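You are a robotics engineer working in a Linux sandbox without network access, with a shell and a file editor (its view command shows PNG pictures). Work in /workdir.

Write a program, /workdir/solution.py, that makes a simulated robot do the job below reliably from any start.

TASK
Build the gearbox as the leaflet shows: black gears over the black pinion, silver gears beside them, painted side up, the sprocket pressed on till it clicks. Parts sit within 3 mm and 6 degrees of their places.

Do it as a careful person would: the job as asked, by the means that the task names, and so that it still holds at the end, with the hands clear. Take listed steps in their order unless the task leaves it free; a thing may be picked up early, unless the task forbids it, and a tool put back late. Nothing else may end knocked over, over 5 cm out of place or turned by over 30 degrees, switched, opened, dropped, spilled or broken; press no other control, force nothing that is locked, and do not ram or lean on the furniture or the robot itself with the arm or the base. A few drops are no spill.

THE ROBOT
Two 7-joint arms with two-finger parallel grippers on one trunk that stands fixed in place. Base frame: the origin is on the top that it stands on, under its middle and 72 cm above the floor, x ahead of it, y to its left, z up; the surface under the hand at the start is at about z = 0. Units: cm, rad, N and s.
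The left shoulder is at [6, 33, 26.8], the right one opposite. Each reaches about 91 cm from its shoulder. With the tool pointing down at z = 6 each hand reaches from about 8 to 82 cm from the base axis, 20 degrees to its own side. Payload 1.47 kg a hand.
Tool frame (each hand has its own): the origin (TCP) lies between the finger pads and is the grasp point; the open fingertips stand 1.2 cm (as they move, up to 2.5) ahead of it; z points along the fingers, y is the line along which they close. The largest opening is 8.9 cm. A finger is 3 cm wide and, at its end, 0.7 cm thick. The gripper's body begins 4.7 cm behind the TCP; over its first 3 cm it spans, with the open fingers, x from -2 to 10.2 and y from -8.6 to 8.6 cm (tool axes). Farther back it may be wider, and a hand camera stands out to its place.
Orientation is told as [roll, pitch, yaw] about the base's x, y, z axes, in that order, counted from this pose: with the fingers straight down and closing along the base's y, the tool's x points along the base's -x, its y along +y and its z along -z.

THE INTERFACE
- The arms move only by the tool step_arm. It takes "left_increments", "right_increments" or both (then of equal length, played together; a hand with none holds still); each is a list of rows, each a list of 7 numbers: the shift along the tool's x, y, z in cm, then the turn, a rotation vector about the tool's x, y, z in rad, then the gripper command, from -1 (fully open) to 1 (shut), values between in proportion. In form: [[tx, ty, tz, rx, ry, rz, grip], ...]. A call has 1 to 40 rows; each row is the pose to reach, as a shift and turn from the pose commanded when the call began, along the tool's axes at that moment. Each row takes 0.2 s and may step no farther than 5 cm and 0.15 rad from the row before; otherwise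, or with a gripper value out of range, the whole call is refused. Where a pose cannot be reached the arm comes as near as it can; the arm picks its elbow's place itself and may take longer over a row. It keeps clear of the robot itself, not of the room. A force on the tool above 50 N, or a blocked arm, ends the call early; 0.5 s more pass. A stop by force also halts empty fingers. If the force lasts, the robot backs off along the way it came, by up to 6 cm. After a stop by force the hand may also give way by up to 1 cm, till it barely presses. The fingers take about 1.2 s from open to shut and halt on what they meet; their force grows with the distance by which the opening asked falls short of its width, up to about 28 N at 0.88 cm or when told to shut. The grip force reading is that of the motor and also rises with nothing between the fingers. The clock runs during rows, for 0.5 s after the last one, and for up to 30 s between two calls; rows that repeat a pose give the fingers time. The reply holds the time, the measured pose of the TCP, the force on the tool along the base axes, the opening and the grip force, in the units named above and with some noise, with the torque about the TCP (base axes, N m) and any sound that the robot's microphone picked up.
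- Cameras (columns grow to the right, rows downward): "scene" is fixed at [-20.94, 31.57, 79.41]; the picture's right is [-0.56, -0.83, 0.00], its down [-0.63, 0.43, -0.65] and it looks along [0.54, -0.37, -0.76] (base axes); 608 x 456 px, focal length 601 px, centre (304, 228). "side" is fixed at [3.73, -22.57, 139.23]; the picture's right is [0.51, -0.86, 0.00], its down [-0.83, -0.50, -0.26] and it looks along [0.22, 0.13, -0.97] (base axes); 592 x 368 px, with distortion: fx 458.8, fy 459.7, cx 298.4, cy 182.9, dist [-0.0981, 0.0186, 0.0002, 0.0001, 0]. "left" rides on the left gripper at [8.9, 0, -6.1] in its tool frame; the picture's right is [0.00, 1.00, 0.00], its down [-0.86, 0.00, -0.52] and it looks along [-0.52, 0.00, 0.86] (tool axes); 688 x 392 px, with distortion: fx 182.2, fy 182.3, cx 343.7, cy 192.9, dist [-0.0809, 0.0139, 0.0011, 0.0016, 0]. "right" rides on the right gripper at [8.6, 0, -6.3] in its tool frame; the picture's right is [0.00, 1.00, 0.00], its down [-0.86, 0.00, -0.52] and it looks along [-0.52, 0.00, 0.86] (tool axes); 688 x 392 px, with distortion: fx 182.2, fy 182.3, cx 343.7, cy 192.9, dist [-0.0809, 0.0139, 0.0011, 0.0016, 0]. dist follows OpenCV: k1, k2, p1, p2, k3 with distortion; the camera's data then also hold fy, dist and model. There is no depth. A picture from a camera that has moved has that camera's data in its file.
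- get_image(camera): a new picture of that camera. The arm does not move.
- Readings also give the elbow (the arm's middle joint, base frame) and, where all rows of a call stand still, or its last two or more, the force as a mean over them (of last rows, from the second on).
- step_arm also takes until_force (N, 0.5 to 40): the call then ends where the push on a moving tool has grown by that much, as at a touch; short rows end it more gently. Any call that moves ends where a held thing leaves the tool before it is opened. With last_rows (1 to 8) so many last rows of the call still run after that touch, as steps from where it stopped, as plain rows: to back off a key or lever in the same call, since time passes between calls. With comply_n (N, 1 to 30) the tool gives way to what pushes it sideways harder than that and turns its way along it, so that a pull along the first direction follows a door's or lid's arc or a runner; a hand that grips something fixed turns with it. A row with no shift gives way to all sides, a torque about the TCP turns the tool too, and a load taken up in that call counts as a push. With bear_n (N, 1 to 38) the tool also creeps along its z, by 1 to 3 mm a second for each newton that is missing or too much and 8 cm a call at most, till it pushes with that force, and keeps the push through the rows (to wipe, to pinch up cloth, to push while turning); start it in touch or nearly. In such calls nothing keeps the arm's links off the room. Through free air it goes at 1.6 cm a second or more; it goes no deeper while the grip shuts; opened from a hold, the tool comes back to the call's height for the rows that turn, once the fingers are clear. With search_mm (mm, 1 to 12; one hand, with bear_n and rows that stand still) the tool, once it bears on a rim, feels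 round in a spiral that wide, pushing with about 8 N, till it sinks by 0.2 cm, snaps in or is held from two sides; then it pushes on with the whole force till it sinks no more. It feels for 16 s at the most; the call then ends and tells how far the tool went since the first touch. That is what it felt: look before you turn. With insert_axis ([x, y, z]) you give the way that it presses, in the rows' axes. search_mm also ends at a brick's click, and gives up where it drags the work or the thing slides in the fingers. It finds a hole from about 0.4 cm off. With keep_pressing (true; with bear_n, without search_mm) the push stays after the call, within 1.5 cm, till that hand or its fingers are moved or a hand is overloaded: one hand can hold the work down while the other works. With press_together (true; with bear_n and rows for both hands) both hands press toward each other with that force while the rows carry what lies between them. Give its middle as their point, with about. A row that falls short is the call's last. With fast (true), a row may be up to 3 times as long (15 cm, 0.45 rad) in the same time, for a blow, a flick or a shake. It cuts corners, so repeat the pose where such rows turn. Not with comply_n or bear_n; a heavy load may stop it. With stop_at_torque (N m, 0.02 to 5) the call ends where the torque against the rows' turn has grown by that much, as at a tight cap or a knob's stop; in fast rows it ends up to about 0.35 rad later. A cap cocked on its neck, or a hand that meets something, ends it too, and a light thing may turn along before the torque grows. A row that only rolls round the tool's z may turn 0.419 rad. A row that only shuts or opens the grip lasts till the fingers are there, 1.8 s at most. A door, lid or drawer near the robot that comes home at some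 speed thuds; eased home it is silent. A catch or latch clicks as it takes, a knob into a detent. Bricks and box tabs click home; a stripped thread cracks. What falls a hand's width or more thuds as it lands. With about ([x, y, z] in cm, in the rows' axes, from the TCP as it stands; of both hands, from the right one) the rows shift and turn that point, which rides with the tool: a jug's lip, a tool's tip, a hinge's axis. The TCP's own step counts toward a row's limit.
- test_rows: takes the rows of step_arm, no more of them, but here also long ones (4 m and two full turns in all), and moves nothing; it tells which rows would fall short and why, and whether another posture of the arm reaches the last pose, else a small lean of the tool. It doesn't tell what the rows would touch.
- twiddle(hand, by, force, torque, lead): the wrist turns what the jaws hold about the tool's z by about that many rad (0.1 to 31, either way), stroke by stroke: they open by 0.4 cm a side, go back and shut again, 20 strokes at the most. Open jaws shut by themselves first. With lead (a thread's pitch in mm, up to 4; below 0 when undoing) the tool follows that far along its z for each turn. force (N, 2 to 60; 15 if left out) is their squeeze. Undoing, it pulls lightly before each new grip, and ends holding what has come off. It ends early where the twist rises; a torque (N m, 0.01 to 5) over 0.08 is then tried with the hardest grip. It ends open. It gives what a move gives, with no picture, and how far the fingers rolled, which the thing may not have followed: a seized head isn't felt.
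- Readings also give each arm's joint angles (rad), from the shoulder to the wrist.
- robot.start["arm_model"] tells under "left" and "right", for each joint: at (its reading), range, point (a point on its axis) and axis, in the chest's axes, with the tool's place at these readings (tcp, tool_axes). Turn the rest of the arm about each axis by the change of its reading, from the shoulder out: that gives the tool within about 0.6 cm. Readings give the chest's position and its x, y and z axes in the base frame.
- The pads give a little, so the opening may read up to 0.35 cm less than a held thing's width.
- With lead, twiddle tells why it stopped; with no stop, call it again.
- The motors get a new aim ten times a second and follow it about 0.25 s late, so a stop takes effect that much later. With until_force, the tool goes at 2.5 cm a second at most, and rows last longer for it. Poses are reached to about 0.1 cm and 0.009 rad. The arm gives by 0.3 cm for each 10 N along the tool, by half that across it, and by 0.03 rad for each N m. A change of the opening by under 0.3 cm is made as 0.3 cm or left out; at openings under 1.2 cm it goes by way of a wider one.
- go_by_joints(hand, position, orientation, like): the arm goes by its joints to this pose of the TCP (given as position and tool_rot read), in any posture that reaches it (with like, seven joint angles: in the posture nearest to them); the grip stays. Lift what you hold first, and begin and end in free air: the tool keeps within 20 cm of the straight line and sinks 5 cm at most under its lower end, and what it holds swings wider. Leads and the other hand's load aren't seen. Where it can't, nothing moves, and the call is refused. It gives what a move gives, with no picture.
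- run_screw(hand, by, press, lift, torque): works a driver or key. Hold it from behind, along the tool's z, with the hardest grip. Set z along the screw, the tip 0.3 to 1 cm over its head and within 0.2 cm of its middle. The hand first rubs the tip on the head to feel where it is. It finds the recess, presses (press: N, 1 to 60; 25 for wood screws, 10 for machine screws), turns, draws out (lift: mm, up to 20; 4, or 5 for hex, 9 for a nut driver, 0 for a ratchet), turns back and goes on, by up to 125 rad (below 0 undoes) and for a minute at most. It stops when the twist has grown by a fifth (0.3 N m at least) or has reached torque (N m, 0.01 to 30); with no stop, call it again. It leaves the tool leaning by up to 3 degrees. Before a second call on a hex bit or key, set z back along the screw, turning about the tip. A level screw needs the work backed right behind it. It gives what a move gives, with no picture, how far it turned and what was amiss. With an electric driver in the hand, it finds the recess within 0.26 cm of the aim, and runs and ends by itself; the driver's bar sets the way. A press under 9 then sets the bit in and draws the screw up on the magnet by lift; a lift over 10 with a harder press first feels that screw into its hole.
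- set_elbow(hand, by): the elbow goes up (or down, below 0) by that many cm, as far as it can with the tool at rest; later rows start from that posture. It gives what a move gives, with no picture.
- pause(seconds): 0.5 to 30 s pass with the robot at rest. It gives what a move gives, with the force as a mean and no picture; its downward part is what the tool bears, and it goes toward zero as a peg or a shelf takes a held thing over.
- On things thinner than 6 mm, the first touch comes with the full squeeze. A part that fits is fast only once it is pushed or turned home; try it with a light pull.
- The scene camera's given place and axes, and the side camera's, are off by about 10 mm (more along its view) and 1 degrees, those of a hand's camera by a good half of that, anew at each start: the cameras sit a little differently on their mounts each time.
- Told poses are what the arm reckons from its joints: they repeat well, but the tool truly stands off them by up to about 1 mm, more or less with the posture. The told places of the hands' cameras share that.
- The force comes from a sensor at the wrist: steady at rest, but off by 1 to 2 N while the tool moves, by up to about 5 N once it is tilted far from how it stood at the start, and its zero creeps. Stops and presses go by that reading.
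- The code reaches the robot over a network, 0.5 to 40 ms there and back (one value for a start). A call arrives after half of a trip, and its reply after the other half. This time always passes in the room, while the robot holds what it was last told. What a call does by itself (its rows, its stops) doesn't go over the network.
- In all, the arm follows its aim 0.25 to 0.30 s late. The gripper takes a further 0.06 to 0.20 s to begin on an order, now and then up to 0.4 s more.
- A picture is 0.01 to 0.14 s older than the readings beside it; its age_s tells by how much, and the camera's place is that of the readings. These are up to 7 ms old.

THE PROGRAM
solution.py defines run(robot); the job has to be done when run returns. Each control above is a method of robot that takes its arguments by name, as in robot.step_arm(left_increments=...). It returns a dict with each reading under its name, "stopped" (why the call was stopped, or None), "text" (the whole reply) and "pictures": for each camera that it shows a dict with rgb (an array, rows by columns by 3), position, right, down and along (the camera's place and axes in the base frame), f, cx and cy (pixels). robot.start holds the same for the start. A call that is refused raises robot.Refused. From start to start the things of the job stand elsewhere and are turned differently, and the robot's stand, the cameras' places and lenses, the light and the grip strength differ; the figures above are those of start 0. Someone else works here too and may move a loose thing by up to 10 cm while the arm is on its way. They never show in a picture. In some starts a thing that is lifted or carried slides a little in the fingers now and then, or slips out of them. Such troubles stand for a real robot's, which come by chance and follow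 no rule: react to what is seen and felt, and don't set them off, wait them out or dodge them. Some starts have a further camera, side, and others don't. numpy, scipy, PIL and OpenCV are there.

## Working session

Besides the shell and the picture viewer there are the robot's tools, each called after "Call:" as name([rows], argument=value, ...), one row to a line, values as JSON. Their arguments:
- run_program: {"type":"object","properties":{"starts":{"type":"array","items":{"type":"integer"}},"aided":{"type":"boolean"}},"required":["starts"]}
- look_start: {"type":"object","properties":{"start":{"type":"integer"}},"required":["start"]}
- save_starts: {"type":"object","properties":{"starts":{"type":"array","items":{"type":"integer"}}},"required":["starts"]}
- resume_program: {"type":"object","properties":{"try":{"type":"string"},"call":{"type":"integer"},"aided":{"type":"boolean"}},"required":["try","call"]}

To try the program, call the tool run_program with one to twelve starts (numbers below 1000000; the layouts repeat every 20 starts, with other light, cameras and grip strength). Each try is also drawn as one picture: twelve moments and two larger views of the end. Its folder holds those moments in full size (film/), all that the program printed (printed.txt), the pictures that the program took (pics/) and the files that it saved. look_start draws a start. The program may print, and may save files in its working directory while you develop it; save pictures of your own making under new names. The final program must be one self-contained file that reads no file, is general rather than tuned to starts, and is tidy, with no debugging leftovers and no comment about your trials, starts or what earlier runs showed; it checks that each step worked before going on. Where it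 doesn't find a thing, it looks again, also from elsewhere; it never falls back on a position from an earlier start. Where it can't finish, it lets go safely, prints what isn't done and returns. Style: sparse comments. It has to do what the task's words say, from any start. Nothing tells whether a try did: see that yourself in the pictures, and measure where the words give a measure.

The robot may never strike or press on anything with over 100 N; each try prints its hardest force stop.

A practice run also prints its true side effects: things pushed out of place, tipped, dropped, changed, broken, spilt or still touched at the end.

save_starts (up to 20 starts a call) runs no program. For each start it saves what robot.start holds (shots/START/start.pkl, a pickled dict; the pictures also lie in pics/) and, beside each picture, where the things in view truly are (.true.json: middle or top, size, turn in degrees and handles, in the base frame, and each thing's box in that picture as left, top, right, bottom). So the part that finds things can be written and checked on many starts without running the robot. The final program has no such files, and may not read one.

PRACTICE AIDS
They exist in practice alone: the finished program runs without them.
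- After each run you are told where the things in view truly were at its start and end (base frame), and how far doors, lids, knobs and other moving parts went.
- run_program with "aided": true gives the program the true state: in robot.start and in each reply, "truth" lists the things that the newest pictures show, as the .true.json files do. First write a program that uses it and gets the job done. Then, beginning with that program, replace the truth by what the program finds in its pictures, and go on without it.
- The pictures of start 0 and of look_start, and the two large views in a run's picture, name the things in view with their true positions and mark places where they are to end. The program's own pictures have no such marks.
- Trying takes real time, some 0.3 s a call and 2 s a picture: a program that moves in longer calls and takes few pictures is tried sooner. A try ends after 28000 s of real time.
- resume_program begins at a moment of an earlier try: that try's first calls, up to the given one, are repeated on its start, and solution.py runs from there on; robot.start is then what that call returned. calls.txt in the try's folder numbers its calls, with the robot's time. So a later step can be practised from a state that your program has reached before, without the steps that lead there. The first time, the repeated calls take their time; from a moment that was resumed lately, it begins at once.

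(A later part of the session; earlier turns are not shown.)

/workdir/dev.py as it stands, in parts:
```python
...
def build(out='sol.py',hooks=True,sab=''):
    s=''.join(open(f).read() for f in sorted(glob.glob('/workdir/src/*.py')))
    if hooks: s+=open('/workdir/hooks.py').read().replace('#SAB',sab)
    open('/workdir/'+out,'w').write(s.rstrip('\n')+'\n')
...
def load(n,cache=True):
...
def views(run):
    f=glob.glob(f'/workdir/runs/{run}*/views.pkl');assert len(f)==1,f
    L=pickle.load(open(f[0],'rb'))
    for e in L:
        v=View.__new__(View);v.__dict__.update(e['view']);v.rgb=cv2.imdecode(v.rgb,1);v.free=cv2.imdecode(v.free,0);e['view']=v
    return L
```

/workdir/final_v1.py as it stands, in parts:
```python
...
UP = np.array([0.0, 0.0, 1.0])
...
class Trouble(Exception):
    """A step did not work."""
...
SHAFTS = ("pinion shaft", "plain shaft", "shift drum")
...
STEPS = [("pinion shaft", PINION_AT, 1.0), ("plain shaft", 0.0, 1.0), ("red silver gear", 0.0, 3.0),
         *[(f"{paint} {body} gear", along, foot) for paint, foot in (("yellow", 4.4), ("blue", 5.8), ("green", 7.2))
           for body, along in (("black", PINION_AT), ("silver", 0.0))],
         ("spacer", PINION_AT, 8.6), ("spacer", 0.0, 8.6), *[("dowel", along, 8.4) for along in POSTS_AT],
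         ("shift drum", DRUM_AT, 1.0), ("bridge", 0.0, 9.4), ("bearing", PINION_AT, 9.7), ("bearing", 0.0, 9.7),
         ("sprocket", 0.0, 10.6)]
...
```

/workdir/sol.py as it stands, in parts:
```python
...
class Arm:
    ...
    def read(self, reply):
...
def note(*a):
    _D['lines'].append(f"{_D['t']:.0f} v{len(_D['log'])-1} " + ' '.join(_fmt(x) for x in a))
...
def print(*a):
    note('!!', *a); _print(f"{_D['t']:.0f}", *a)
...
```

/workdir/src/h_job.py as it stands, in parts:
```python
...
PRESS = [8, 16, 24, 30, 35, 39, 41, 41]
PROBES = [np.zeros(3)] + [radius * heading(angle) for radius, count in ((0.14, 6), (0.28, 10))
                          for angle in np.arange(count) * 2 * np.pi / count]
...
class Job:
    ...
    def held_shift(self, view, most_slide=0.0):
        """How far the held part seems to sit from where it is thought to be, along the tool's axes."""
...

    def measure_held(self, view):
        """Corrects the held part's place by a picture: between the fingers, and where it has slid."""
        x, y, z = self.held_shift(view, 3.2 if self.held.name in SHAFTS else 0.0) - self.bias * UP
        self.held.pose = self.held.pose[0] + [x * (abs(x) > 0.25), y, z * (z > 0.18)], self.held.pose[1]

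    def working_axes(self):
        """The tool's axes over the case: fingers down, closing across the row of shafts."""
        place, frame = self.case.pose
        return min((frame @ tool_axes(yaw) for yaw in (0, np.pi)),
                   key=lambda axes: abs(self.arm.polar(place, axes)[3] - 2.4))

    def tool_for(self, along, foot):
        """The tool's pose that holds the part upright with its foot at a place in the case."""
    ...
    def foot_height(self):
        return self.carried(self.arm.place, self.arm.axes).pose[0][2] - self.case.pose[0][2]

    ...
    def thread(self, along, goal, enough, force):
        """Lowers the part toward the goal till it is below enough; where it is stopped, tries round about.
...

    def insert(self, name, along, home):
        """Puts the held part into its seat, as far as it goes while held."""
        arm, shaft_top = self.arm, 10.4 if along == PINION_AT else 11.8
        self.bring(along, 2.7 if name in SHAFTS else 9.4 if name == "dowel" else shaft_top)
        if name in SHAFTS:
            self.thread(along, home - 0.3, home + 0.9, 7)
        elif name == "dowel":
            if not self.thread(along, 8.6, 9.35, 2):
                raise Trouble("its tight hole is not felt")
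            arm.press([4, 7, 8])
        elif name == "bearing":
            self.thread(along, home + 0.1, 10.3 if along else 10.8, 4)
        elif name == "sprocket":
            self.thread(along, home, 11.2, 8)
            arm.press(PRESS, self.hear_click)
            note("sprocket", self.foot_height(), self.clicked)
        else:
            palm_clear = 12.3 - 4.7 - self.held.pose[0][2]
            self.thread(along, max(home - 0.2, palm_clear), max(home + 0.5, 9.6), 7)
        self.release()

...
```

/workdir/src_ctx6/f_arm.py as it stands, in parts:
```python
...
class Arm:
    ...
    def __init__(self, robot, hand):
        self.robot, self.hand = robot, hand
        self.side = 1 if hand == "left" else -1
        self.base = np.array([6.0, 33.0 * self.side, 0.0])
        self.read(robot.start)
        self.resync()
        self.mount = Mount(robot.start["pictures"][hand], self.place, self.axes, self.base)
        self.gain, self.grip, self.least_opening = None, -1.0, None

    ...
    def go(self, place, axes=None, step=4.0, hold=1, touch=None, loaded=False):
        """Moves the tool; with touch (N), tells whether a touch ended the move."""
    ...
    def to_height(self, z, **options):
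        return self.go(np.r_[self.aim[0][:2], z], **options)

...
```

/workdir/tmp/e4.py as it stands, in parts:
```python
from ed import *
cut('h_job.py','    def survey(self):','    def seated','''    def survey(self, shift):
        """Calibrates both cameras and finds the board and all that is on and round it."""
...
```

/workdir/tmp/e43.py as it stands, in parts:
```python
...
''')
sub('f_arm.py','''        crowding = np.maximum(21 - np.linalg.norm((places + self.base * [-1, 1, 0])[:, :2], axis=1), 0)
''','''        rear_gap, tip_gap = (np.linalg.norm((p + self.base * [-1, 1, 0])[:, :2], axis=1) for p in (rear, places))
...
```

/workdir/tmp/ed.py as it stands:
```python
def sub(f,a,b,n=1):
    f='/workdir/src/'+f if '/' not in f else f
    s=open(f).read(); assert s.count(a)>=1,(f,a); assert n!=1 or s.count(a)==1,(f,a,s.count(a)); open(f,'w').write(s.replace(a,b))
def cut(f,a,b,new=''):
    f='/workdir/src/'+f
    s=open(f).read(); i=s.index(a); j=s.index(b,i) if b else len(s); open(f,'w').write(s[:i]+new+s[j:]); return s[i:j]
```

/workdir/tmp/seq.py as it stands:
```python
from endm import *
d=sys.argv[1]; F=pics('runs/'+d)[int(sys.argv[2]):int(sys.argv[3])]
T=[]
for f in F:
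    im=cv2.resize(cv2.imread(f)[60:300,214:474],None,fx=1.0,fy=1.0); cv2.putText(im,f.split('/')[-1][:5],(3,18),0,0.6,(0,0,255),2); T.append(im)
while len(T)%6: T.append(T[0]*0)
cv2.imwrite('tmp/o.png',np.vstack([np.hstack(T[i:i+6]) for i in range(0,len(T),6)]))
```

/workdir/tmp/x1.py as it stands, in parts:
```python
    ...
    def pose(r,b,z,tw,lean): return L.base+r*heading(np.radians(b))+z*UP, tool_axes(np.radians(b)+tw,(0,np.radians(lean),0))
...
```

View /workdir/tmp/o.png

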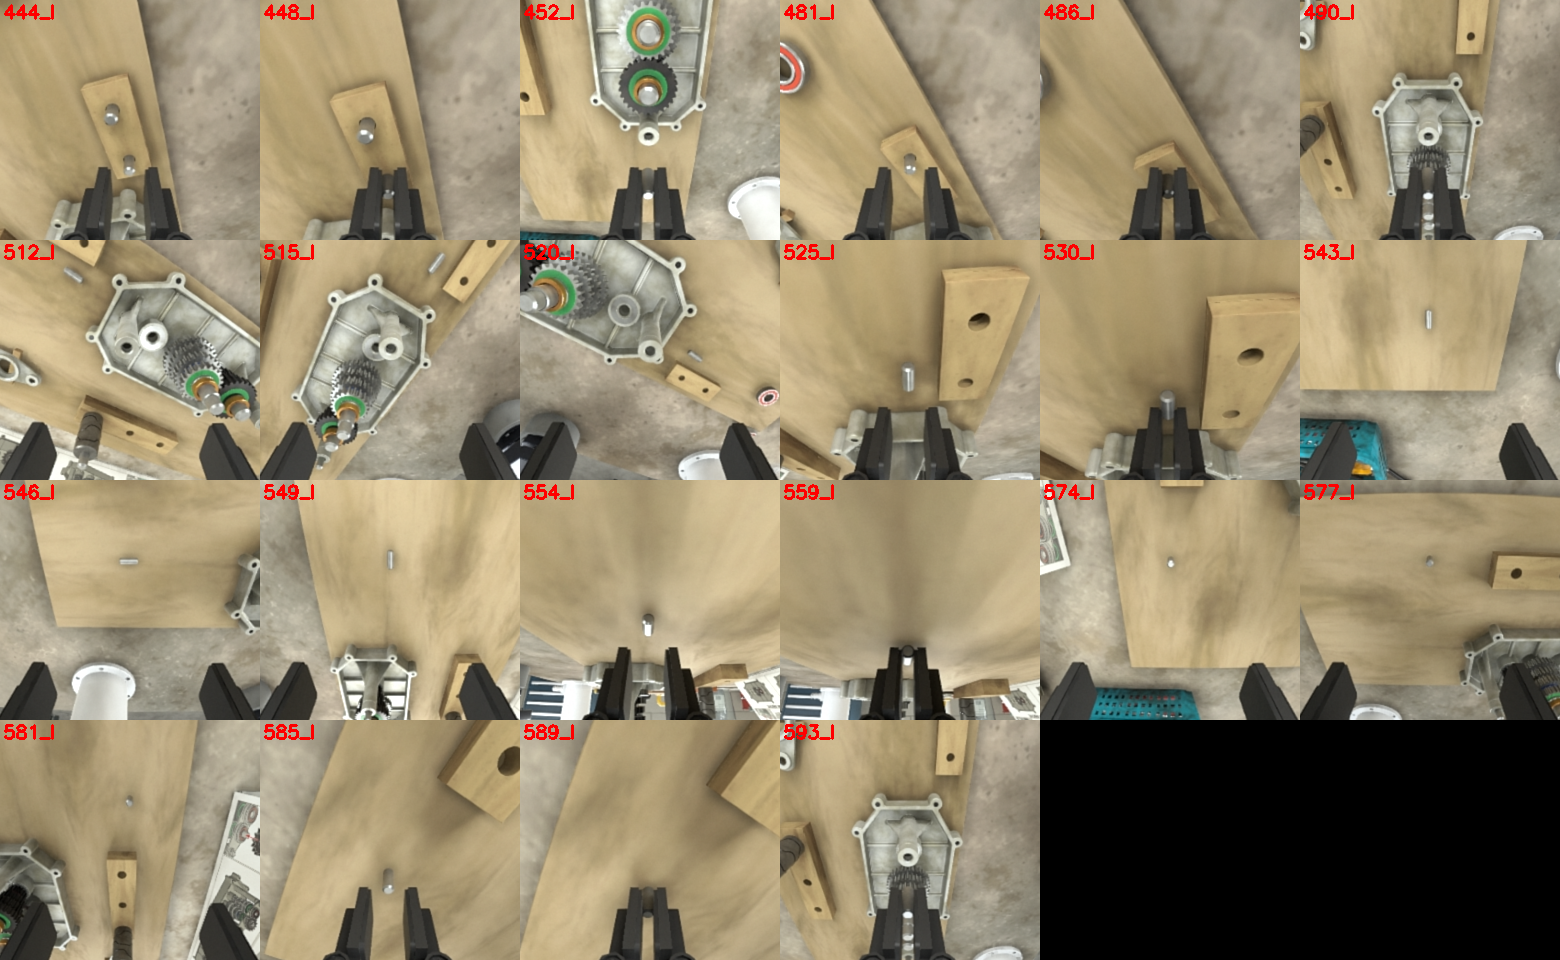

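```bash
cd /workdir; awk '$2>702 && $2<790' runs/034_start104/calls.txt | awk '{printf "%s:%s:%s  ",$1,$2,substr($4,1,4)}'; echo; grep -h -B3 -A4 -E " thread " runs/033_*/notes.txt | grep -E "thread|press [478] " | awk '{$1="";$2="";print}' | cut -c1-100 | head -60
```

```text
405:702.9:step  406:703.0:get_  407:704.7:step  408:705.6:step  409:707.3:step  410:708.6:step  411:709.9:step  412:711.0:step  413:712.1:step  414:714.1:step  415:715.4:step  416:716.3:step  417:718.2:step  418:721.0:step  419:722.5:step  420:724.3:step  421:726.0:step  422:727.7:step  423:729.4:step  424:731.1:step  425:732.5:step  426:733.6:step  427:735.7:step  428:737.0:step  429:738.3:test  430:739.8:step  431:742.3:step  432:743.1:set_  433:748.0:step  434:748.0:get_  435:749.0:step  436:750.9:step  437:753.0:step  438:753.0:get_  439:754.8:step  440:756.1:step  441:757.6:step  442:757.6:get_  443:759.2:step  444:760.3:step  445:761.8:step  446:762.7:step  447:763.7:step  448:764.9:step  449:765.9:step  450:766.8:step  451:768.1:step  452:769.5:step  453:770.6:step  454:771.9:step  455:773.0:step  456:774.9:step  457:776.3:step  458:777.2:step  459:779.5:step  460:783.8:step  461:784.9:step  462:785.0:test  463:787.3:step  464:787.3:get_  465:787.3:test  
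  thread [0.00 0.00] [0.07 -0.00] [0.01 -0.03] 9.27 True [-0.30 -0.50 0.20]
  press 4 [-0.50 -1.00 2.70] 0.16 14.52 0.79
  press 7 [-0.70 -0.30 5.40] 0.37 14.52 0.79
  press 8 [-1.60 1.60 10.00] 0.48 14.51 0.79
  press 8 [-0.70 0.70 7.10] 0.36 15.31 0.00
  thread [0.00 0.00] [-0.01 0.02] [0.03 -0.08] 9.21 True [0.40 -0.40 0.10]
  press 4 [0.40 -2.30 2.60] 0.19 14.49 0.79
  press 7 [-0.50 -0.60 6.20] 0.40 14.49 0.79
  press 8 [0.30 -1.30 4.60] 0.30 14.30 0.79
  press 8 [0.10 -0.70 4.10] 0.36 15.13 0.00
  thread [0.00 0.00] [0.01 0.09] [0.02 0.13] 9.25 True [0.60 3.30 -0.10]
  press 4 [0.00 1.10 1.10] 0.19 14.49 0.80
  press 7 [-1.20 -1.20 6.10] 0.47 14.49 0.80
  press 8 [-0.20 -1.80 7.30] 0.56 14.49 0.80
  press 8 [-0.40 0.00 5.30] 0.35 15.30 0.00
  thread [0.00 0.00] [-0.03 0.03] [0.05 0.06] 9.28 True [0.60 1.70 -0.30]
  press 4 [1.40 1.50 1.10] 0.19 14.51 0.80
  press 7 [-0.30 -1.20 7.60] 0.47 14.51 0.80
  press 8 [0.00 1.00 6.60] 0.48 14.50 0.80
  press 8 [0.80 0.20 3.90] 0.31 15.28 0.00
  thread [0.00 0.00] [0.07 -0.05] [0.07 -0.11] 9.22 True [-0.40 -1.40 -0.40]
  press 4 [1.30 -1.50 1.80] 0.19 14.50 0.81
  press 7 [0.90 -1.50 4.20] 0.27 14.33 0.81
  press 8 [0.20 -1.00 6.60] 0.36 14.24 0.81
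  press 8 [0.20 -0.40 5.30] 0.35 14.94 0.00
  thread [0.00 0.00] [-0.02 -0.02] [0.03 -0.08] 9.20 True [0.30 -2.80 -1.60]
  press 4 [0.60 -0.50 2.30] 0.19 14.49 0.81
  press 7 [0.00 -0.30 5.60] 0.41 14.49 0.81
  press 8 [-0.50 0.50 7.70] 0.53 14.49 0.81
  press 8 [0.20 -0.40 6.00] 0.36 15.28 0.00
  thread [0.00 0.00] [0.08 -0.07] [-0.00 -0.07] 9.26 True [-0.10 -0.30 0.30]
  press 4 [-0.50 -0.90 2.70] 0.19 14.44 0.82
  press 7 [-1.70 0.70 6.70] 0.40 14.44 0.82
  press 8 [-0.20 -0.70 5.90] 0.46 14.44 0.82
  press 8 [-0.60 -0.20 5.80] 0.36 15.28 0.00
  thread [0.00 0.00] [-0.01 -0.02] [-0.02 -0.06] 9.21 True [0.20 -0.10 0.10]
  press 4 [0.00 -2.20 2.20] 0.19 14.42 0.82
  press 7 [-0.80 -0.60 5.50] 0.42 14.42 0.82
  press 8 [-0.80 -0.20 6.50] 0.51 14.39 0.82
  press 8 [-0.40 0.10 4.70] 0.35 15.23 0.00
  thread [0.00 0.00] [0.04 0.01] [0.02 -0.05] 9.28 True [0.40 -0.60 0.40]
  press 4 [0.60 -1.60 3.00] 0.19 14.48 0.81
  press 7 [-0.90 0.10 7.10] 0.37 14.47 0.81
  press 8 [-1.10 -0.40 7.20] 0.41 14.47 0.81
  press 8 [0.30 -0.40 3.30] 0.21 15.12 0.00
  thread [0.00 0.00] [0.02 -0.00] [-0.02 -0.08] 9.22 True [0.50 -0.50 0.30]
  press 4 [0.70 -1.90 2.10] 0.19 14.49 0.81
  press 7 [0.00 -1.80 5.20] 0.42 14.49 0.81
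  press 8 [-0.50 0.60 7.60] 0.55 14.48 0.81
  press 8 [0.10 -0.30 5.30] 0.36 15.29 0.00
  thread [0.00 0.00] [-0.02 -0.06] [-0.02 -0.09] 9.17 True [0.90 -2.30 -1.50]
  press 4 [-0.40 -0.80 2.50] 0.20 14.37 0.80
  press 7 [-1.30 0.60 5.80] 0.35 14.31 0.80
  press 8 [0.50 0.20 6.00] 0.44 14.29 0.80
  press 8 [-0.10 0.00 5.10] 0.36 15.08 0.00
  thread [0.00 0.00] [-0.02 0.01] [0.02 -0.02] 9.18 True [-0.40 -0.90 0.60]
  press 4 [-1.30 0.50 3.60] 0.19 14.45 0.80
  press 7 [-0.40 0.50 5.10] 0.35 14.45 0.80
  press 8 [-1.10 1.30 8.00] 0.46 14.42 0.80
  press 8 [0.40 0.10 5.40] 0.35 15.27 0.00
```

```bash
cd /workdir; cat > solution.py <<'E'
def run(robot):
    s = robot.start
    print(s["text"][:420].replace("\n", " | "))
    r = robot.get_image(camera="left")
    for t in r["truth"]:
        if "dowel" in t["name"] or "case" in t["name"] or "housing" in t["name"]:
            print(t["name"], t["centre"], t.get("tilt"), t.get("turn"))
E
grep -h " thread " -A1 runs/02[5-9]_*/notes.txt runs/03[0-3]_*/notes.txt | grep -B1 -E "press 4 " | grep thread | awk '{print $4,$5,$10}' | sort -k3 | awk '{printf "%s%s ",$3,($1=="[0.00"&&$2=="0.00]")?"":"*"}'; echo; ./py - <<'E'
import glob
for f in sorted(glob.glob('runs/0[23][0-9]_*/notes.txt')):
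    L=open(f).read().split('\n'); seq=[]
    for l in L:
        if ' thread ' in l: seq.append(l.split('] ')[3].split()[0] if l.count('] ')>=3 else '?')
        elif ' press 4 ' in l:
            if len(seq)>1: print(f[5:16],seq)
            seq=[]
        elif ' text ' not in l: seq=[]
E
```

```text
8.98 9.09 9.11 9.17 9.17 9.17 9.17 9.18 9.18 9.19 9.19 9.19 9.19 9.19 9.20 9.20 9.20 9.20 9.21 9.21 9.21 9.21 9.21 9.21 9.21 9.21 9.21 9.21 9.22 9.22 9.22 9.22 9.22 9.22 9.22 9.23 9.23 9.23 9.24 9.25* 9.25 9.25 9.25 9.25 9.26 9.26 9.26 9.27* 9.27 9.27 9.27 9.27 9.27 9.28* 9.28 9.28 9.28 9.29 9.29 9.31 9.31 9.31 9.32 
030_start51 ['9.44', '9.43', '9.41', '9.39', '9.25']
030_start54 ['9.37', '9.41', '9.50', '9.47', '9.39', '9.28']
030_start54 ['9.43', '9.44', '9.45', '9.42', '9.44', '9.27']
```

Call:
resume_program(try="034_start104", call=445, aided=true)

```text
start 104: the program ran to its end; ended at 762 s after 1 calls; force stops 0; side effects: gb dowel2 is still touched; picture: runs/035_start104/film.png
truly, at the start (base frame, cm): pinion shaft middle [44.0, 10.0, 6.6], turned -90.0 degrees; plain shaft middle [44.0, 4.0, 7.3], turned -90.0 degrees; red ringed silver gear middle [17.9, 29.4, 0.7], turned 29.0 degrees; yellow ringed silver gear middle [29.5, 20.8, 2.2], turned -100.0 degrees; yellow ringed black gear middle [20.2, 21.2, 1.6], turned -83.0 degrees; blue ringed silver gear middle [33.6, 28.2, 2.2], turned -139.0 degrees; blue ringed black gear middle [32.5, -20.6, 2.2], turned -90.0 degrees; green ringed silver gear middle [34.1, -12.7, 2.2], turned 154.0 degrees; green ringed black gear middle [42.7, 22.6, 2.2], turned -11.0 degrees; bronze spacer middle [53.7, 29.2, 0.4], turned -147.0 degrees; dowel pin middle [24.0, -12.8, 3.0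], turned -90.0 degrees; ball bearing middle [27.7, -26.7, 2.0], turned 65.0 degrees; bronze spacer middle [27.3, 30.6, 1.9], turned 41.0 degrees; dowel pin middle [24.0, -17.0, 3.0], turned -90.0 degrees; ball bearing middle [20.2, -30.7, 1.3], turned -64.0 degrees; shift drum middle [44.0, -2.5, 6.8], turned -90.0 degrees
truly, at the end (base frame, cm): pinion shaft middle [28.5, 7.2, 7.2], turned -91.0 degrees; plain shaft middle [28.5, 3.0, 7.9], turned -90.0 degrees; red ringed silver gear middle [28.5, 3.0, 5.2], turned -102.0 degrees; yellow ringed silver gear middle [28.5, 3.0, 6.6], turned -129.0 degrees; yellow ringed black gear middle [28.5, 7.1, 6.6], turned 55.0 degrees; blue ringed silver gear middle [28.6, 3.0, 8.0], turned 176.0 degrees; blue ringed black gear middle [28.6, 7.2, 8.0], turned -76.0 degrees; green ringed silver gear middle [28.6, 3.0, 9.4], turned 139.0 degrees; green ringed black gear middle [28.6, 7.2, 9.4], turned -41.0 degrees; bronze spacer middle [28.6, 3.0, 10.5], turned 138.0 degrees; dowel pin middle [28.5, 11.2, 11.0], turned -75.0 degrees; ball bearing middle [27.7, -26.7, 2.0], turned 65.0 degrees; bronze spacer middle [28.6, 7.2, 10.5], turned 18.0 degrees; dowel pin middle [28.8, -5.2, 12.0], turned -60.0 degrees; ball bearing middle [20.1, -30.7, 1.3], turned -64.0 degrees; shift drum middle [44.0, -2.5, 6.8], turned -90.0 degrees
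time_s: 761.8 | left_position: [28.75, -5.22, 14.64] | left_tool_rot: [0.002, 0.003, 1.571] | left_contact_force: [0.0, 0.0, 0.4] | left_wrist_torque: [0.02, 0.03, 0.02] | left_opening: 0.8 | left_finger_force: 28.1 | left_joint angles: [0.447, 0.028, 0.588, 2.265, -0.017, 0.852, -0.525] | left_elbow: [9.4, 28.09, 55.99] | right_position: [33.25, -54.95, 34.91] | right_tool_rot: [0.0, 0.0, -2.595] | right_contact_force: [0.1, -0.5, -0.1] | 
dowel pin [28.5, 11.2, 11.0] 1 None
dowel pin [28.8, -5.2, 12.0] 1 None
```

```bash
cd /workdir; cp final_v1.py solution.py; export PYTHONPATH=tmp:$PYTHONPATH; cat > tmp/hy.py <<'E'
from dev import *
import re
for d in sorted(glob.glob('runs/030_start*')+glob.glob('runs/029_start*')):
    L=pickle.load(open(d+'/views.pkl','rb')); out={'left':[],'right':[]}
    for l in open(d+'/notes.txt'):
        w=l.replace('[','').replace(']','').split()
        if len(w)>9 and w[2]=='held':
            e=L[int(w[1][1:])]; n=STEPS[e['step']][0]
            tag={'dowel':'D','spacer':'s','bearing':'b','sprocket':'k','bridge':'B'}.get(n,'S' if n in SHAFTS else 'g')
            if e['by']=='bring': out[e['hand']].append(f"{tag}{round(100*(float(w[8])+float(w[4]))):d}")
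            elif tag=='D': out[e['hand']].append(f"(d{round(100*float(w[8])):d})")
    for h in out:
        if out[h]: print(d[5:],h[0],' '.join(out[h]))
E
./py tmp/hy.py
```

```text
029_start44 l g3 g5 g3 g3 g4 g3 g4 s3 (d-9) D-3 (d-6) D14 S2 S4 B9 b4 b3
029_start44 r S-5 S-5 S-5 S-4 s-5 k-5
029_start58 l g7 g7 g7 g8 g7 g7 s6 (d0) D-1 (d0) D19 S6 S9 B9
029_start58 r S1 S0 S0 S0 g4 s4 B1 b2 b2 k3
030_start40 l s-4 (d-4) D1 (d-3) D-17 S-3 S3
030_start40 r S7 S6 S4 S4 g5 g5 g6 g6 g5 g5 g4 s5 B1 b4 b4 k3
030_start42 l g-4 g-5 g-4 s-6 s-4 (d-2) D-3 (d-2) D-14 S-4 S-3
030_start42 r S14 S12 S8 S8 g11 g12 g12 g12 B8 b11 b11 k13
030_start47 l g-1 g-1 g-1 g-1 g-1 g0 s-2 s0 (d-2) D3 (d-4) D10 S-2 S1 B3 b-1 b-1
030_start47 r S7 S6 S2 S3 g5 k5
030_start48 l g-2 g-2 g-1 s-3 (d-7) D-4 (d-6) D-12 S-3 S0 B3 b-2 b-2 k-3
030_start48 r S8 S9 S11 S10 g11 g11 g11 g12 s11
030_start50 l g6 g7 g6 g7 g6 s5 (d-10) D-4 (d-10) D17 S6 S8 b7
030_start50 r S3 S4 S7 S6 g9 g9 s9 B6 b9 k8
030_start51 l g10 g9 g9 g10 g9 g10 s9 s9 (d-2) D-4 (d-8) D20 S8 S10 B13 b10 b10
030_start51 r S-4 S-4 S0 S-2 g2 k0
030_start53 l g8 g9 g8 g9 s8 s9 (d-8) D-1 (d-7) D18 S7 S10 b9
030_start53 r S-15 S-13 S-7 S-8 g-9 g-9 g-8 B-11 b-10 k-9
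030_start54 l g7 g6 g7 s6 s5 (d-8) D3 (d-7) D18 S7 S11
030_start54 r S-7 S-6 S1 S-2 g-1 g1 g-1 g-1 B-2 b-3 b-2 k-2 k-3
030_start55 l (d-15)
030_start55 r S7 S6 S5 S4 g6 g6 g6 g5 g6 g6 g6 s7 s7
030_start56 l g-1 g-1 g0 s-1 s-6 (d-6) D-3 (d-6) D5 S-2 S1 b0 b-1
030_start56 r S9 S8 S8 S7 g9 g7 g7 g6 B6 k6 k4
030_start61 l g-2 g-3 g-2 s-5 (d-4) D-1 (d-4) D7 S-3 S0
030_start61 r S3 S2 S0 S1 g3 g3 g4 g3 s3 B0 b3 b2 k0
030_start99 l g7 g7 g7 g7 s7 (d-6) D-3 (d-6) D17 S5 S4 b7
030_start99 r S-2 S-1 S2 S0 g2 g2 g3 s3 B-2 b2 k2
```

```bash
cd /workdir; cat > solution.py <<'E'
def run(robot):
    s = robot.start
    print(s["text"][:140].replace("\n", " | "))
    r = robot.get_image(camera="left")
    for t in r["truth"]:
        if "dowel" in t["name"]:
            print(t["name"], t["centre"], t.get("tilt"))
E
export PYTHONPATH=tmp:$PYTHONPATH; cat > tmp/hz.py <<'E'
from dev import *
out={}
for d in sorted(glob.glob('runs/03[03]_start*')+glob.glob('runs/02[79]_start*')):
    L=pickle.load(open(d+'/views.pkl','rb'))
    for l in open(d+'/notes.txt'):
        w=l.replace('[','').replace(']','').split()
        if len(w)>9 and w[2]=='held':
            e=L[int(w[1][1:])]; n=STEPS[e['step']][0]; n='gear' if 'gear' in n else n
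            if e['by']=='pick': b=float(w[9])
            elif e['by']=='bring': out.setdefault(n,[]).append(round(100*(float(w[9])-b)))
for n in out:
    a=np.array(out[n]); print(n,len(a),np.percentile(a,[0,10,50,90]),sorted(a[a>13]))
E
./py tmp/hz.py | sed 's/np.int64//g'
```

```text
pinion shaft 40 [-13. -11.  -9.  -6.] []
plain shaft 42 [-11.   -5.   -1.    1.9] [(38), (105), (138)]
gear 142 [-7. -4. -2.  0.] [(19), (35), (50)]
spacer 38 [-5.  -3.   0.   5.9] []
dowel 59 [-32.  -21.2 -17.   -5. ] []
shift drum 31 [-20.  -4.   1.  14.] [(14), (14), (14), (14), (14), (25)]
bridge 19 [-6.  0.  3.  5.] []
bearing 35 [-6.  -4.6 -2.  -1. ] []
sprocket 19 [-5.  -4.   1.   3.4] []
```

Call:
resume_program(try="034_start104", call=451, aided=true)

```text
start 104: the program ran to its end; ended at 768 s after 1 calls; force stops 0; side effects: gb dowel2 is still touched; picture: runs/036_start104/film.png
truly, at the start (base frame, cm): pinion shaft middle [44.0, 10.0, 6.6], turned -90.0 degrees; plain shaft middle [44.0, 4.0, 7.3], turned -90.0 degrees; red ringed silver gear middle [17.9, 29.4, 0.7], turned 29.0 degrees; yellow ringed silver gear middle [29.5, 20.8, 2.2], turned -100.0 degrees; yellow ringed black gear middle [20.2, 21.2, 1.6], turned -83.0 degrees; blue ringed silver gear middle [33.6, 28.2, 2.2], turned -139.0 degrees; blue ringed black gear middle [32.5, -20.6, 2.2], turned -90.0 degrees; green ringed silver gear middle [34.1, -12.7, 2.2], turned 154.0 degrees; green ringed black gear middle [42.7, 22.6, 2.2], turned -11.0 degrees; bronze spacer middle [53.7, 29.2, 0.4], turned -147.0 degrees; dowel pin middle [24.0, -12.8, 3.0], turned -90.0 degrees; ball bearing middle [27.7, -26.7, 2.0], turned 65.0 degrees; bronze spacer middle [27.3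, 30.6, 1.9], turned 41.0 degrees; dowel pin middle [24.0, -17.0, 3.0], turned -90.0 degrees; ball bearing middle [20.2, -30.7, 1.3], turned -64.0 degrees; shift drum middle [44.0, -2.5, 6.8], turned -90.0 degrees
truly, at the end (base frame, cm): pinion shaft middle [28.5, 7.2, 7.2], turned -91.0 degrees; plain shaft middle [28.5, 3.0, 7.9], turned -90.0 degrees; red ringed silver gear middle [28.5, 3.0, 5.2], turned -102.0 degrees; yellow ringed silver gear middle [28.5, 3.0, 6.6], turned -129.0 degrees; blue ringed silver gear middle [28.6, 3.0, 8.0], turned 176.0 degrees; green ringed silver gear middle [28.6, 3.0, 9.4], turned 139.0 degrees; green ringed black gear middle [28.6, 7.2, 9.4], turned -41.0 degrees; bronze spacer middle [28.6, 3.0, 10.5], turned 138.0 degrees; dowel pin middle [28.5, 11.2, 11.0], turned -75.0 degrees; ball bearing middle [27.7, -26.7, 2.0], turned 65.0 degrees; bronze spacer middle [28.6, 7.2, 10.5], turned 18.0 degrees; dowel pin middle [28.8, -5.0, 12.0], turned -60.0 degrees; ball bearing middle [20.1, -30.7, 1.3], turned -64.0 degrees; shift drum middle [44.0, -2.5, 6.8], turned -90.0 degrees; bearing plate middle [42.5, -21.0, 2.8], turned -90.0 degrees; drive sprocket middle [35.4, -31.2, 2.1], turned 87.0 degrees
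time_s: 768.1 | left_position: [28.79, -5.07, 14.64] | left_tool_rot: [0.0, -0.005, 1.571] | left_contact_force: [0.1, 0.0, 0.6] | left_wrist_torque
dowel pin [28.5, 11.2, 11.0] 1
dowel pin [28.8, -5.0, 12.0] 1
```

```bash
cd /workdir; cp final_v1.py solution.py; export PYTHONPATH=tmp:$PYTHONPATH; cat > tmp/e6.py <<'E'
from ed import *
sub('f_arm.py','self.gain, self.grip, self.least_opening = None, -1.0, None','self.gain, self.grip, self.least_opening, self.held_offsets = None, -1.0, None, []')
cut('h_job.py','    def measure_held','    def working_axes','''    def measure_held(self, view):
        """Corrects the held part's place by a picture: between the fingers, and where it has slid."""
        (place, frame), offsets = self.held.pose, self.arm.held_offsets
        if self.held.name == "dowel":
            # The fingers hide most of a dowel; it sits between them as the other parts did.
            self.held.pose = np.array([place[0], np.median(offsets or [0.0]), place[2]]), frame
            return
        x, y, z = self.held_shift(view, 3.2 if self.held.name in SHAFTS else 0.0) - self.bias * UP
        self.held.pose = place + [x * (abs(x) > 0.25), y, z * (z > 0.18)], frame
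        offsets.append(self.held.pose[0][1])

''')
sub('h_job.py','''    def insert(self, name, along, home):''','''    def feel_post(self, along):
        """The height of a post's top, as the held dowel feels it beside the hole."""
        arm, (place, axes) = self.arm, self.tool_for(along, 8.8)
        place = place + 0.65 * axes[:, 1]
        arm.go(np.r_[place[:2], arm.aim[0][2]], axes, step=0.5)
        if not arm.go(place, step=0.2, touch=2):
            raise Trouble("its post is not felt")
        height = self.foot_height()
        note("post", height, arm.force)
        arm.to_height(arm.place[2] + 0.4, step=0.5)
        return height

    def insert(self, name, along, home):''')
sub('h_job.py','self.thread(along, 8.6, 9.35, 2)','self.thread(along, 8.6, self.feel_post(along) - 0.12, 2)')
E
./py tmp/e6.py; awk 'BEGIN{n=3}{ if($4=="get_image"){n++; if(c>28) print "after pic",n-1,"calls",c,"t",$2; c=0} else c++}' runs/034_start106/calls.txt; ls runs/034_start106/pics | grep -c '^000.*png'
```

```text
after pic 79 calls 62 t 639.0
4
```

```bash
cd /workdir; export PYTHONPATH=tmp:$PYTHONPATH; ./py tmp/seq.py 034_start106 72 90; awk '$2>555 && $2<640' runs/034_start106/calls.txt | awk '{printf "%s:%s:%s  ",$1,$2,substr($4,1,4)}' | cut -c1-500
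```

```text
311:555.4:step  312:555.4:get_  313:556.8:step  314:557.8:step  315:560.7:step  316:561.7:step  317:562.7:step  318:564.4:step  319:565.3:step  320:566.3:step  321:568.1:step  322:569.1:step  323:570.1:step  324:571.6:step  325:572.6:step  326:573.6:step  327:575.7:step  328:576.7:step  329:577.7:step  330:579.5:step  331:580.4:step  332:581.4:step  333:583.0:step  334:584.0:step  335:585.0:step  336:586.6:step  337:587.6:step  338:588.5:step  339:590.0:step  340:591.0:step  341:592.0:step  342:
```

View /workdir/tmp/o.png

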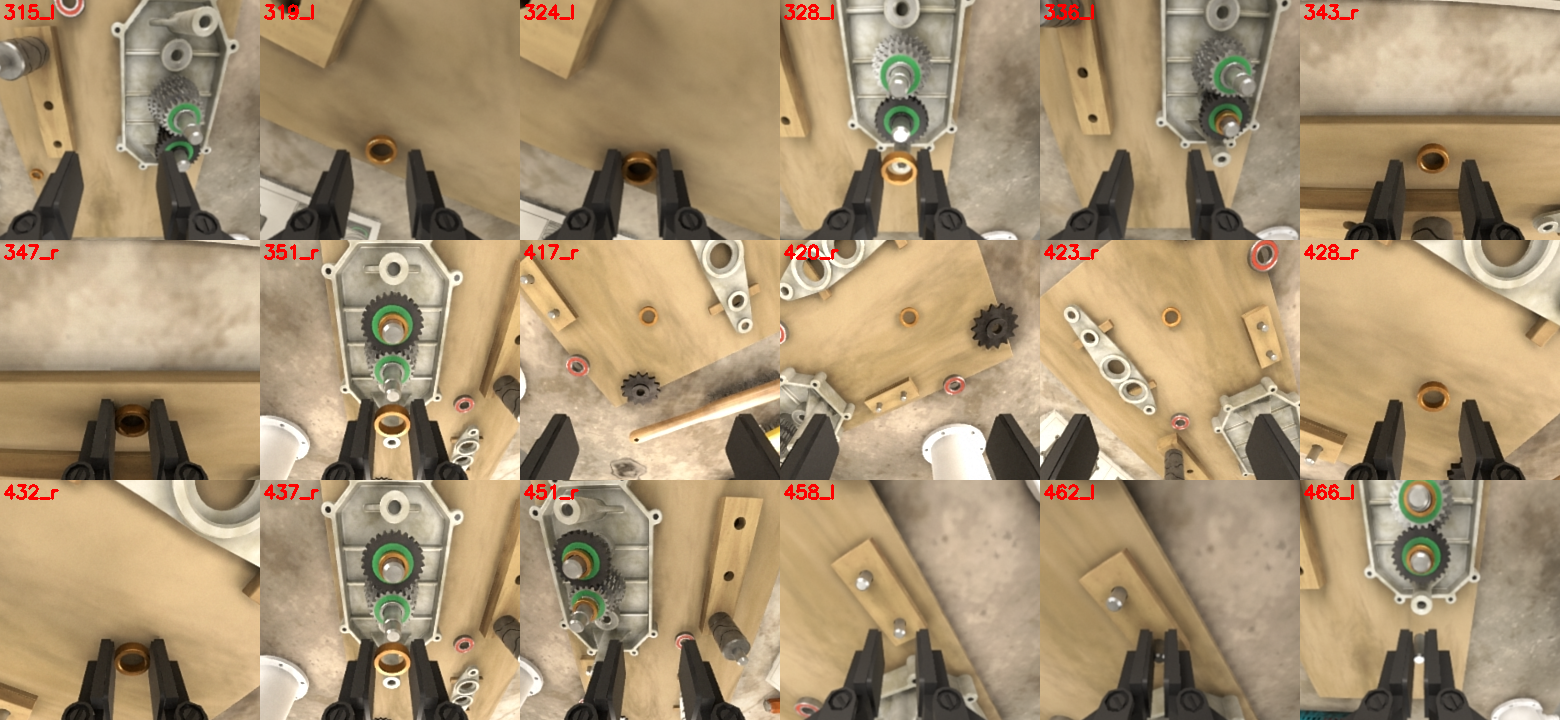

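```bash
cd /workdir; cat > solution.py <<'E'
def run(robot):
    s = robot.start
    print([s[k] for k in ("right_position", "right_tool_rot", "right_contact_force", "right_opening")])
    r = robot.get_image(camera="right")
    for t in r["truth"]:
        if "spacer" in t["name"] or "shaft" in t["name"]:
            print(t["name"], t["centre"], t.get("tilt"))
    for dz, dy in ((0.15, 0), (0.15, 0), (0.15, 0), (0.15, 0), (0.15, 0)):
        r = robot.step_arm(right_increments=[[0, dy, dz, 0, 0, 0, 1]] * 3)
        print([r[k] for k in ("right_position", "right_contact_force")])
E
export PYTHONPATH=tmp:$PYTHONPATH; ./py - <<'E'
import glob,pickle,collections
from dev import *
C=collections.defaultdict(list)
for d in sorted(glob.glob('runs/030_start*')+glob.glob('runs/02[79]_start*')):
    L=pickle.load(open(d+'/views.pkl','rb')); seq=[]
    for l in open(d+'/notes.txt'):
        if ' thread ' in l:
            seq.append(l.split('] ')[3].split()[0]); e=L[int(l.split()[1][1:])]
        elif ' text ' not in l and seq:
            C[e['step']].append(len(seq))
            if len(seq)>1 and e['step'] not in (11,12): print(d[5:],e['step'],e['hand'],seq)
            seq=[]
print({k:(len(v),sum(x>1 for x in v)) for k,v in sorted(C.items())})
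E
```

```text
027_start63 1 right ['3.43', '3.45', '3.42', '3.43', '3.42', '3.41', '3.42', '3.56', '3.80', '3.65', '3.46', '3.43', '3.44', '3.44', '3.46', '3.42', '3.47']
027_start64 17 right ['11.63', '10.82']
027_start71 13 right ['2.64', '2.64', '2.67', '1.05']
027_start71 17 right ['11.71', '11.83', '11.77', '11.62', '10.81']
027_start74 10 left ['10.49', '10.42', '8.64']
027_start77 1 right ['2.82', '2.85', '2.82', '2.83', '2.83', '2.85', '2.83', '2.85', '2.86', '2.86', '2.86', '2.85', '2.88', '2.86', '2.85', '2.86', '2.85']
027_start79 13 left ['2.44', '0.96']
029_start58 14 left ['10.45', '10.45', '10.45', '10.43', '10.45', '10.44', '10.46', '10.43', '10.43', '10.43', '10.40', '10.42', '10.42', '10.42', '10.41', '10.40', '10.39']
029_start58 17 right ['11.53', '11.71', '11.66', '11.53', '10.77']
030_start40 10 left ['10.47', '10.47', '8.58']
030_start42 17 right ['11.68', '11.64', '11.64', '11.73', '11.81', '11.81', '10.79']
030_start47 10 left ['10.46', '10.53', '8.60']
030_start47 17 right ['11.60', '10.74']
030_start50 13 left ['2.44', '0.92']
030_start51 14 left ['10.23', '10.33', '10.32', '10.31', '10.24', '9.57']
030_start51 17 right ['11.76', '11.90', '11.74', '10.84']
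030_start53 0 right ['2.44', '2.64', '2.55', '0.95']
030_start53 17 right ['11.63', '11.83', '11.65', '11.53', '10.80']
030_start54 14 right ['10.41', '10.47', '10.49', '10.43', '9.28']
030_start54 17 right ['11.65', '11.81', '11.62', '11.61', '11.63', '11.70', '11.74', '11.79', '11.80', '11.80', '11.61', '11.52', '11.54', '11.70', '11.77', '11.74', '11.77']
030_start54 17 right ['11.58', '11.74', '11.62', '10.73']
030_start56 17 right ['11.74', '11.50', '11.61', '11.79', '11.81', '11.71', '11.53', '11.54', '11.65', '11.77', '11.77', '11.74', '11.79', '11.80', '11.79', '11.65', '11.50']
030_start56 17 right ['11.61', '11.59', '11.68', '11.76', '11.67', '11.64', '11.51', '11.57', '11.75', '11.73', '11.75', '11.76', '11.75', '11.76', '11.74', '10.95']
030_start61 10 right ['10.61', '8.69']
030_start61 17 right ['11.59', '10.81']
{0: (25, 1), 1: (27, 2), 2: (22, 0), 3: (21, 0), 4: (21, 0), 5: (21, 0), 6: (19, 0), 7: (19, 0), 8: (19, 0), 9: (19, 0), 10: (19, 4), 11: (20, 3), 12: (19, 2), 13: (18, 3), 14: (19, 3), 15: (18, 0), 16: (17, 0), 17: (18, 12)}
```

Call:
resume_program(try="034_start106", call=315, aided=true)

```text
start 106: the program ran to its end; ended at 567 s after 6 calls; force stops 0; side effects: gb spacer2 is still touched; picture: runs/037_start106/film.png
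truly, at the start (base frame, cm): pinion shaft middle [44.0, -5.0, 6.6], turned -90.0 degrees; plain shaft middle [44.0, -11.0, 7.3], turned -90.0 degrees; red ringed silver gear middle [16.9, 17.8, 0.7], turned 20.0 degrees; yellow ringed silver gear middle [32.0, 7.3, 2.2], turned 165.0 degrees; yellow ringed black gear middle [21.3, 7.8, 2.2], turned 25.0 degrees; blue ringed silver gear middle [32.2, 18.1, 2.2], turned 27.0 degrees; blue ringed black gear middle [35.7, -36.2, 2.2], turned -137.0 degrees; green ringed silver gear middle [30.2, -29.6, 2.2], turned 97.0 degrees; green ringed black gear middle [46.0, 11.7, 2.2], turned 46.0 degrees; bronze spacer middle [50.0, 2.7, 1.9], turned 167.0 degrees; dowel pin middle [24.0, -27.8, 3.0], turned -90.0 degrees; ball bearing middle [21.2, -38.9, 2.0], turned -94.0 degrees; bronze spacer middle [49.4, -17.5, 1.9], turned 81.0 degrees; dowel pin middle [24.0, -32.0, 3.0], turned -90.0 degrees; ball bearing middle [40.0, -22.4, 2.0], turned -24.0 degrees; shift drum middle [44.0, -17.5, 6.8], turned -90.0 degrees
truly, at the end (base frame, cm): pinion shaft middle [28.5, -7.8, 7.2], turned -76.0 degrees; plain shaft middle [28.3, -12.0, 7.9], turned -76.0 degrees; red ringed silver gear middle [28.4, -12.0, 5.2], turned -70.0 degrees; yellow ringed silver gear middle [28.4, -12.0, 6.6], turned 148.0 degrees; yellow ringed black gear middle [28.5, -7.8, 6.6], turned 3.0 degrees; blue ringed silver gear middle [28.3, -12.0, 8.0], turned 11.0 degrees; blue ringed black gear middle [28.4, -7.8, 8.0], turned -78.0 degrees; green ringed silver gear middle [28.3, -11.9, 9.4], turned 168.0 degrees; green ringed black gear middle [28.4, -7.8, 9.4], turned 21.0 degrees; bronze spacer middle [28.5, -7.8, 10.5], turned -123.0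 degrees; dowel pin middle [24.0, -27.8, 3.0], turned -90.0 degrees; ball bearing middle [21.2, -38.9, 2.0], turned -94.0 degrees; bronze spacer middle [28.2, -11.9, 11.8], turned 170.0 degrees; dowel pin middle [24.0, -32.0, 3.0], turned -90.0 degrees; ball bearing middle [40.0, -22.4, 2.0], turned -24.0 degrees; shift drum middle [44.0, -17.5, 6.8], turned -90.0 degrees
[[28.33, -11.77, 14.7], [0.005, 0.002, -1.574], [0.6, -1.5, 1.0], 2.2]
pinion shaft [28.5, -7.8, 7.2] 0
plain shaft [28.5, -12.0, 7.9] 0
bronze spacer [28.5, -7.8, 10.5] 0
bronze spacer [28.3, -11.9, 12.4] 0
[[28.28, -11.69, 14.7], [0.8, -1.7, 2.9]]
[[28.32, -11.71, 14.69], [0.5, -2.4, 6.5]]
[[28.35, -11.68, 14.69], [-0.2, -2.3, 8.5]]
[[28.39, -11.65, 14.48], [1.6, -2.5, 7.4]]
[[28.24, -11.77, 13.96], [1.2, -1.1, 0.9]]
```

```bash
cd /workdir; export PYTHONPATH=tmp:$PYTHONPATH; grep -c "feel_post" src/h_job.py; cat > tmp/e7.py <<'E'
from ed import *
sub('h_job.py','((0.14, 6), (0.28, 10))','((0.12, 6), (0.21, 9), (0.3, 11))')
E
./py tmp/e7.py; ./py -c "from dev import *; build('solution.py')"; grep -n -A1 "^PROBES" solution.py
```

```text
2
1148:PROBES = [np.zeros(3)] + [radius * heading(angle) for radius, count in ((0.12, 6), (0.21, 9), (0.3, 11))
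1149-                          for angle in np.arange(count) * 2 * np.pi / count]
```

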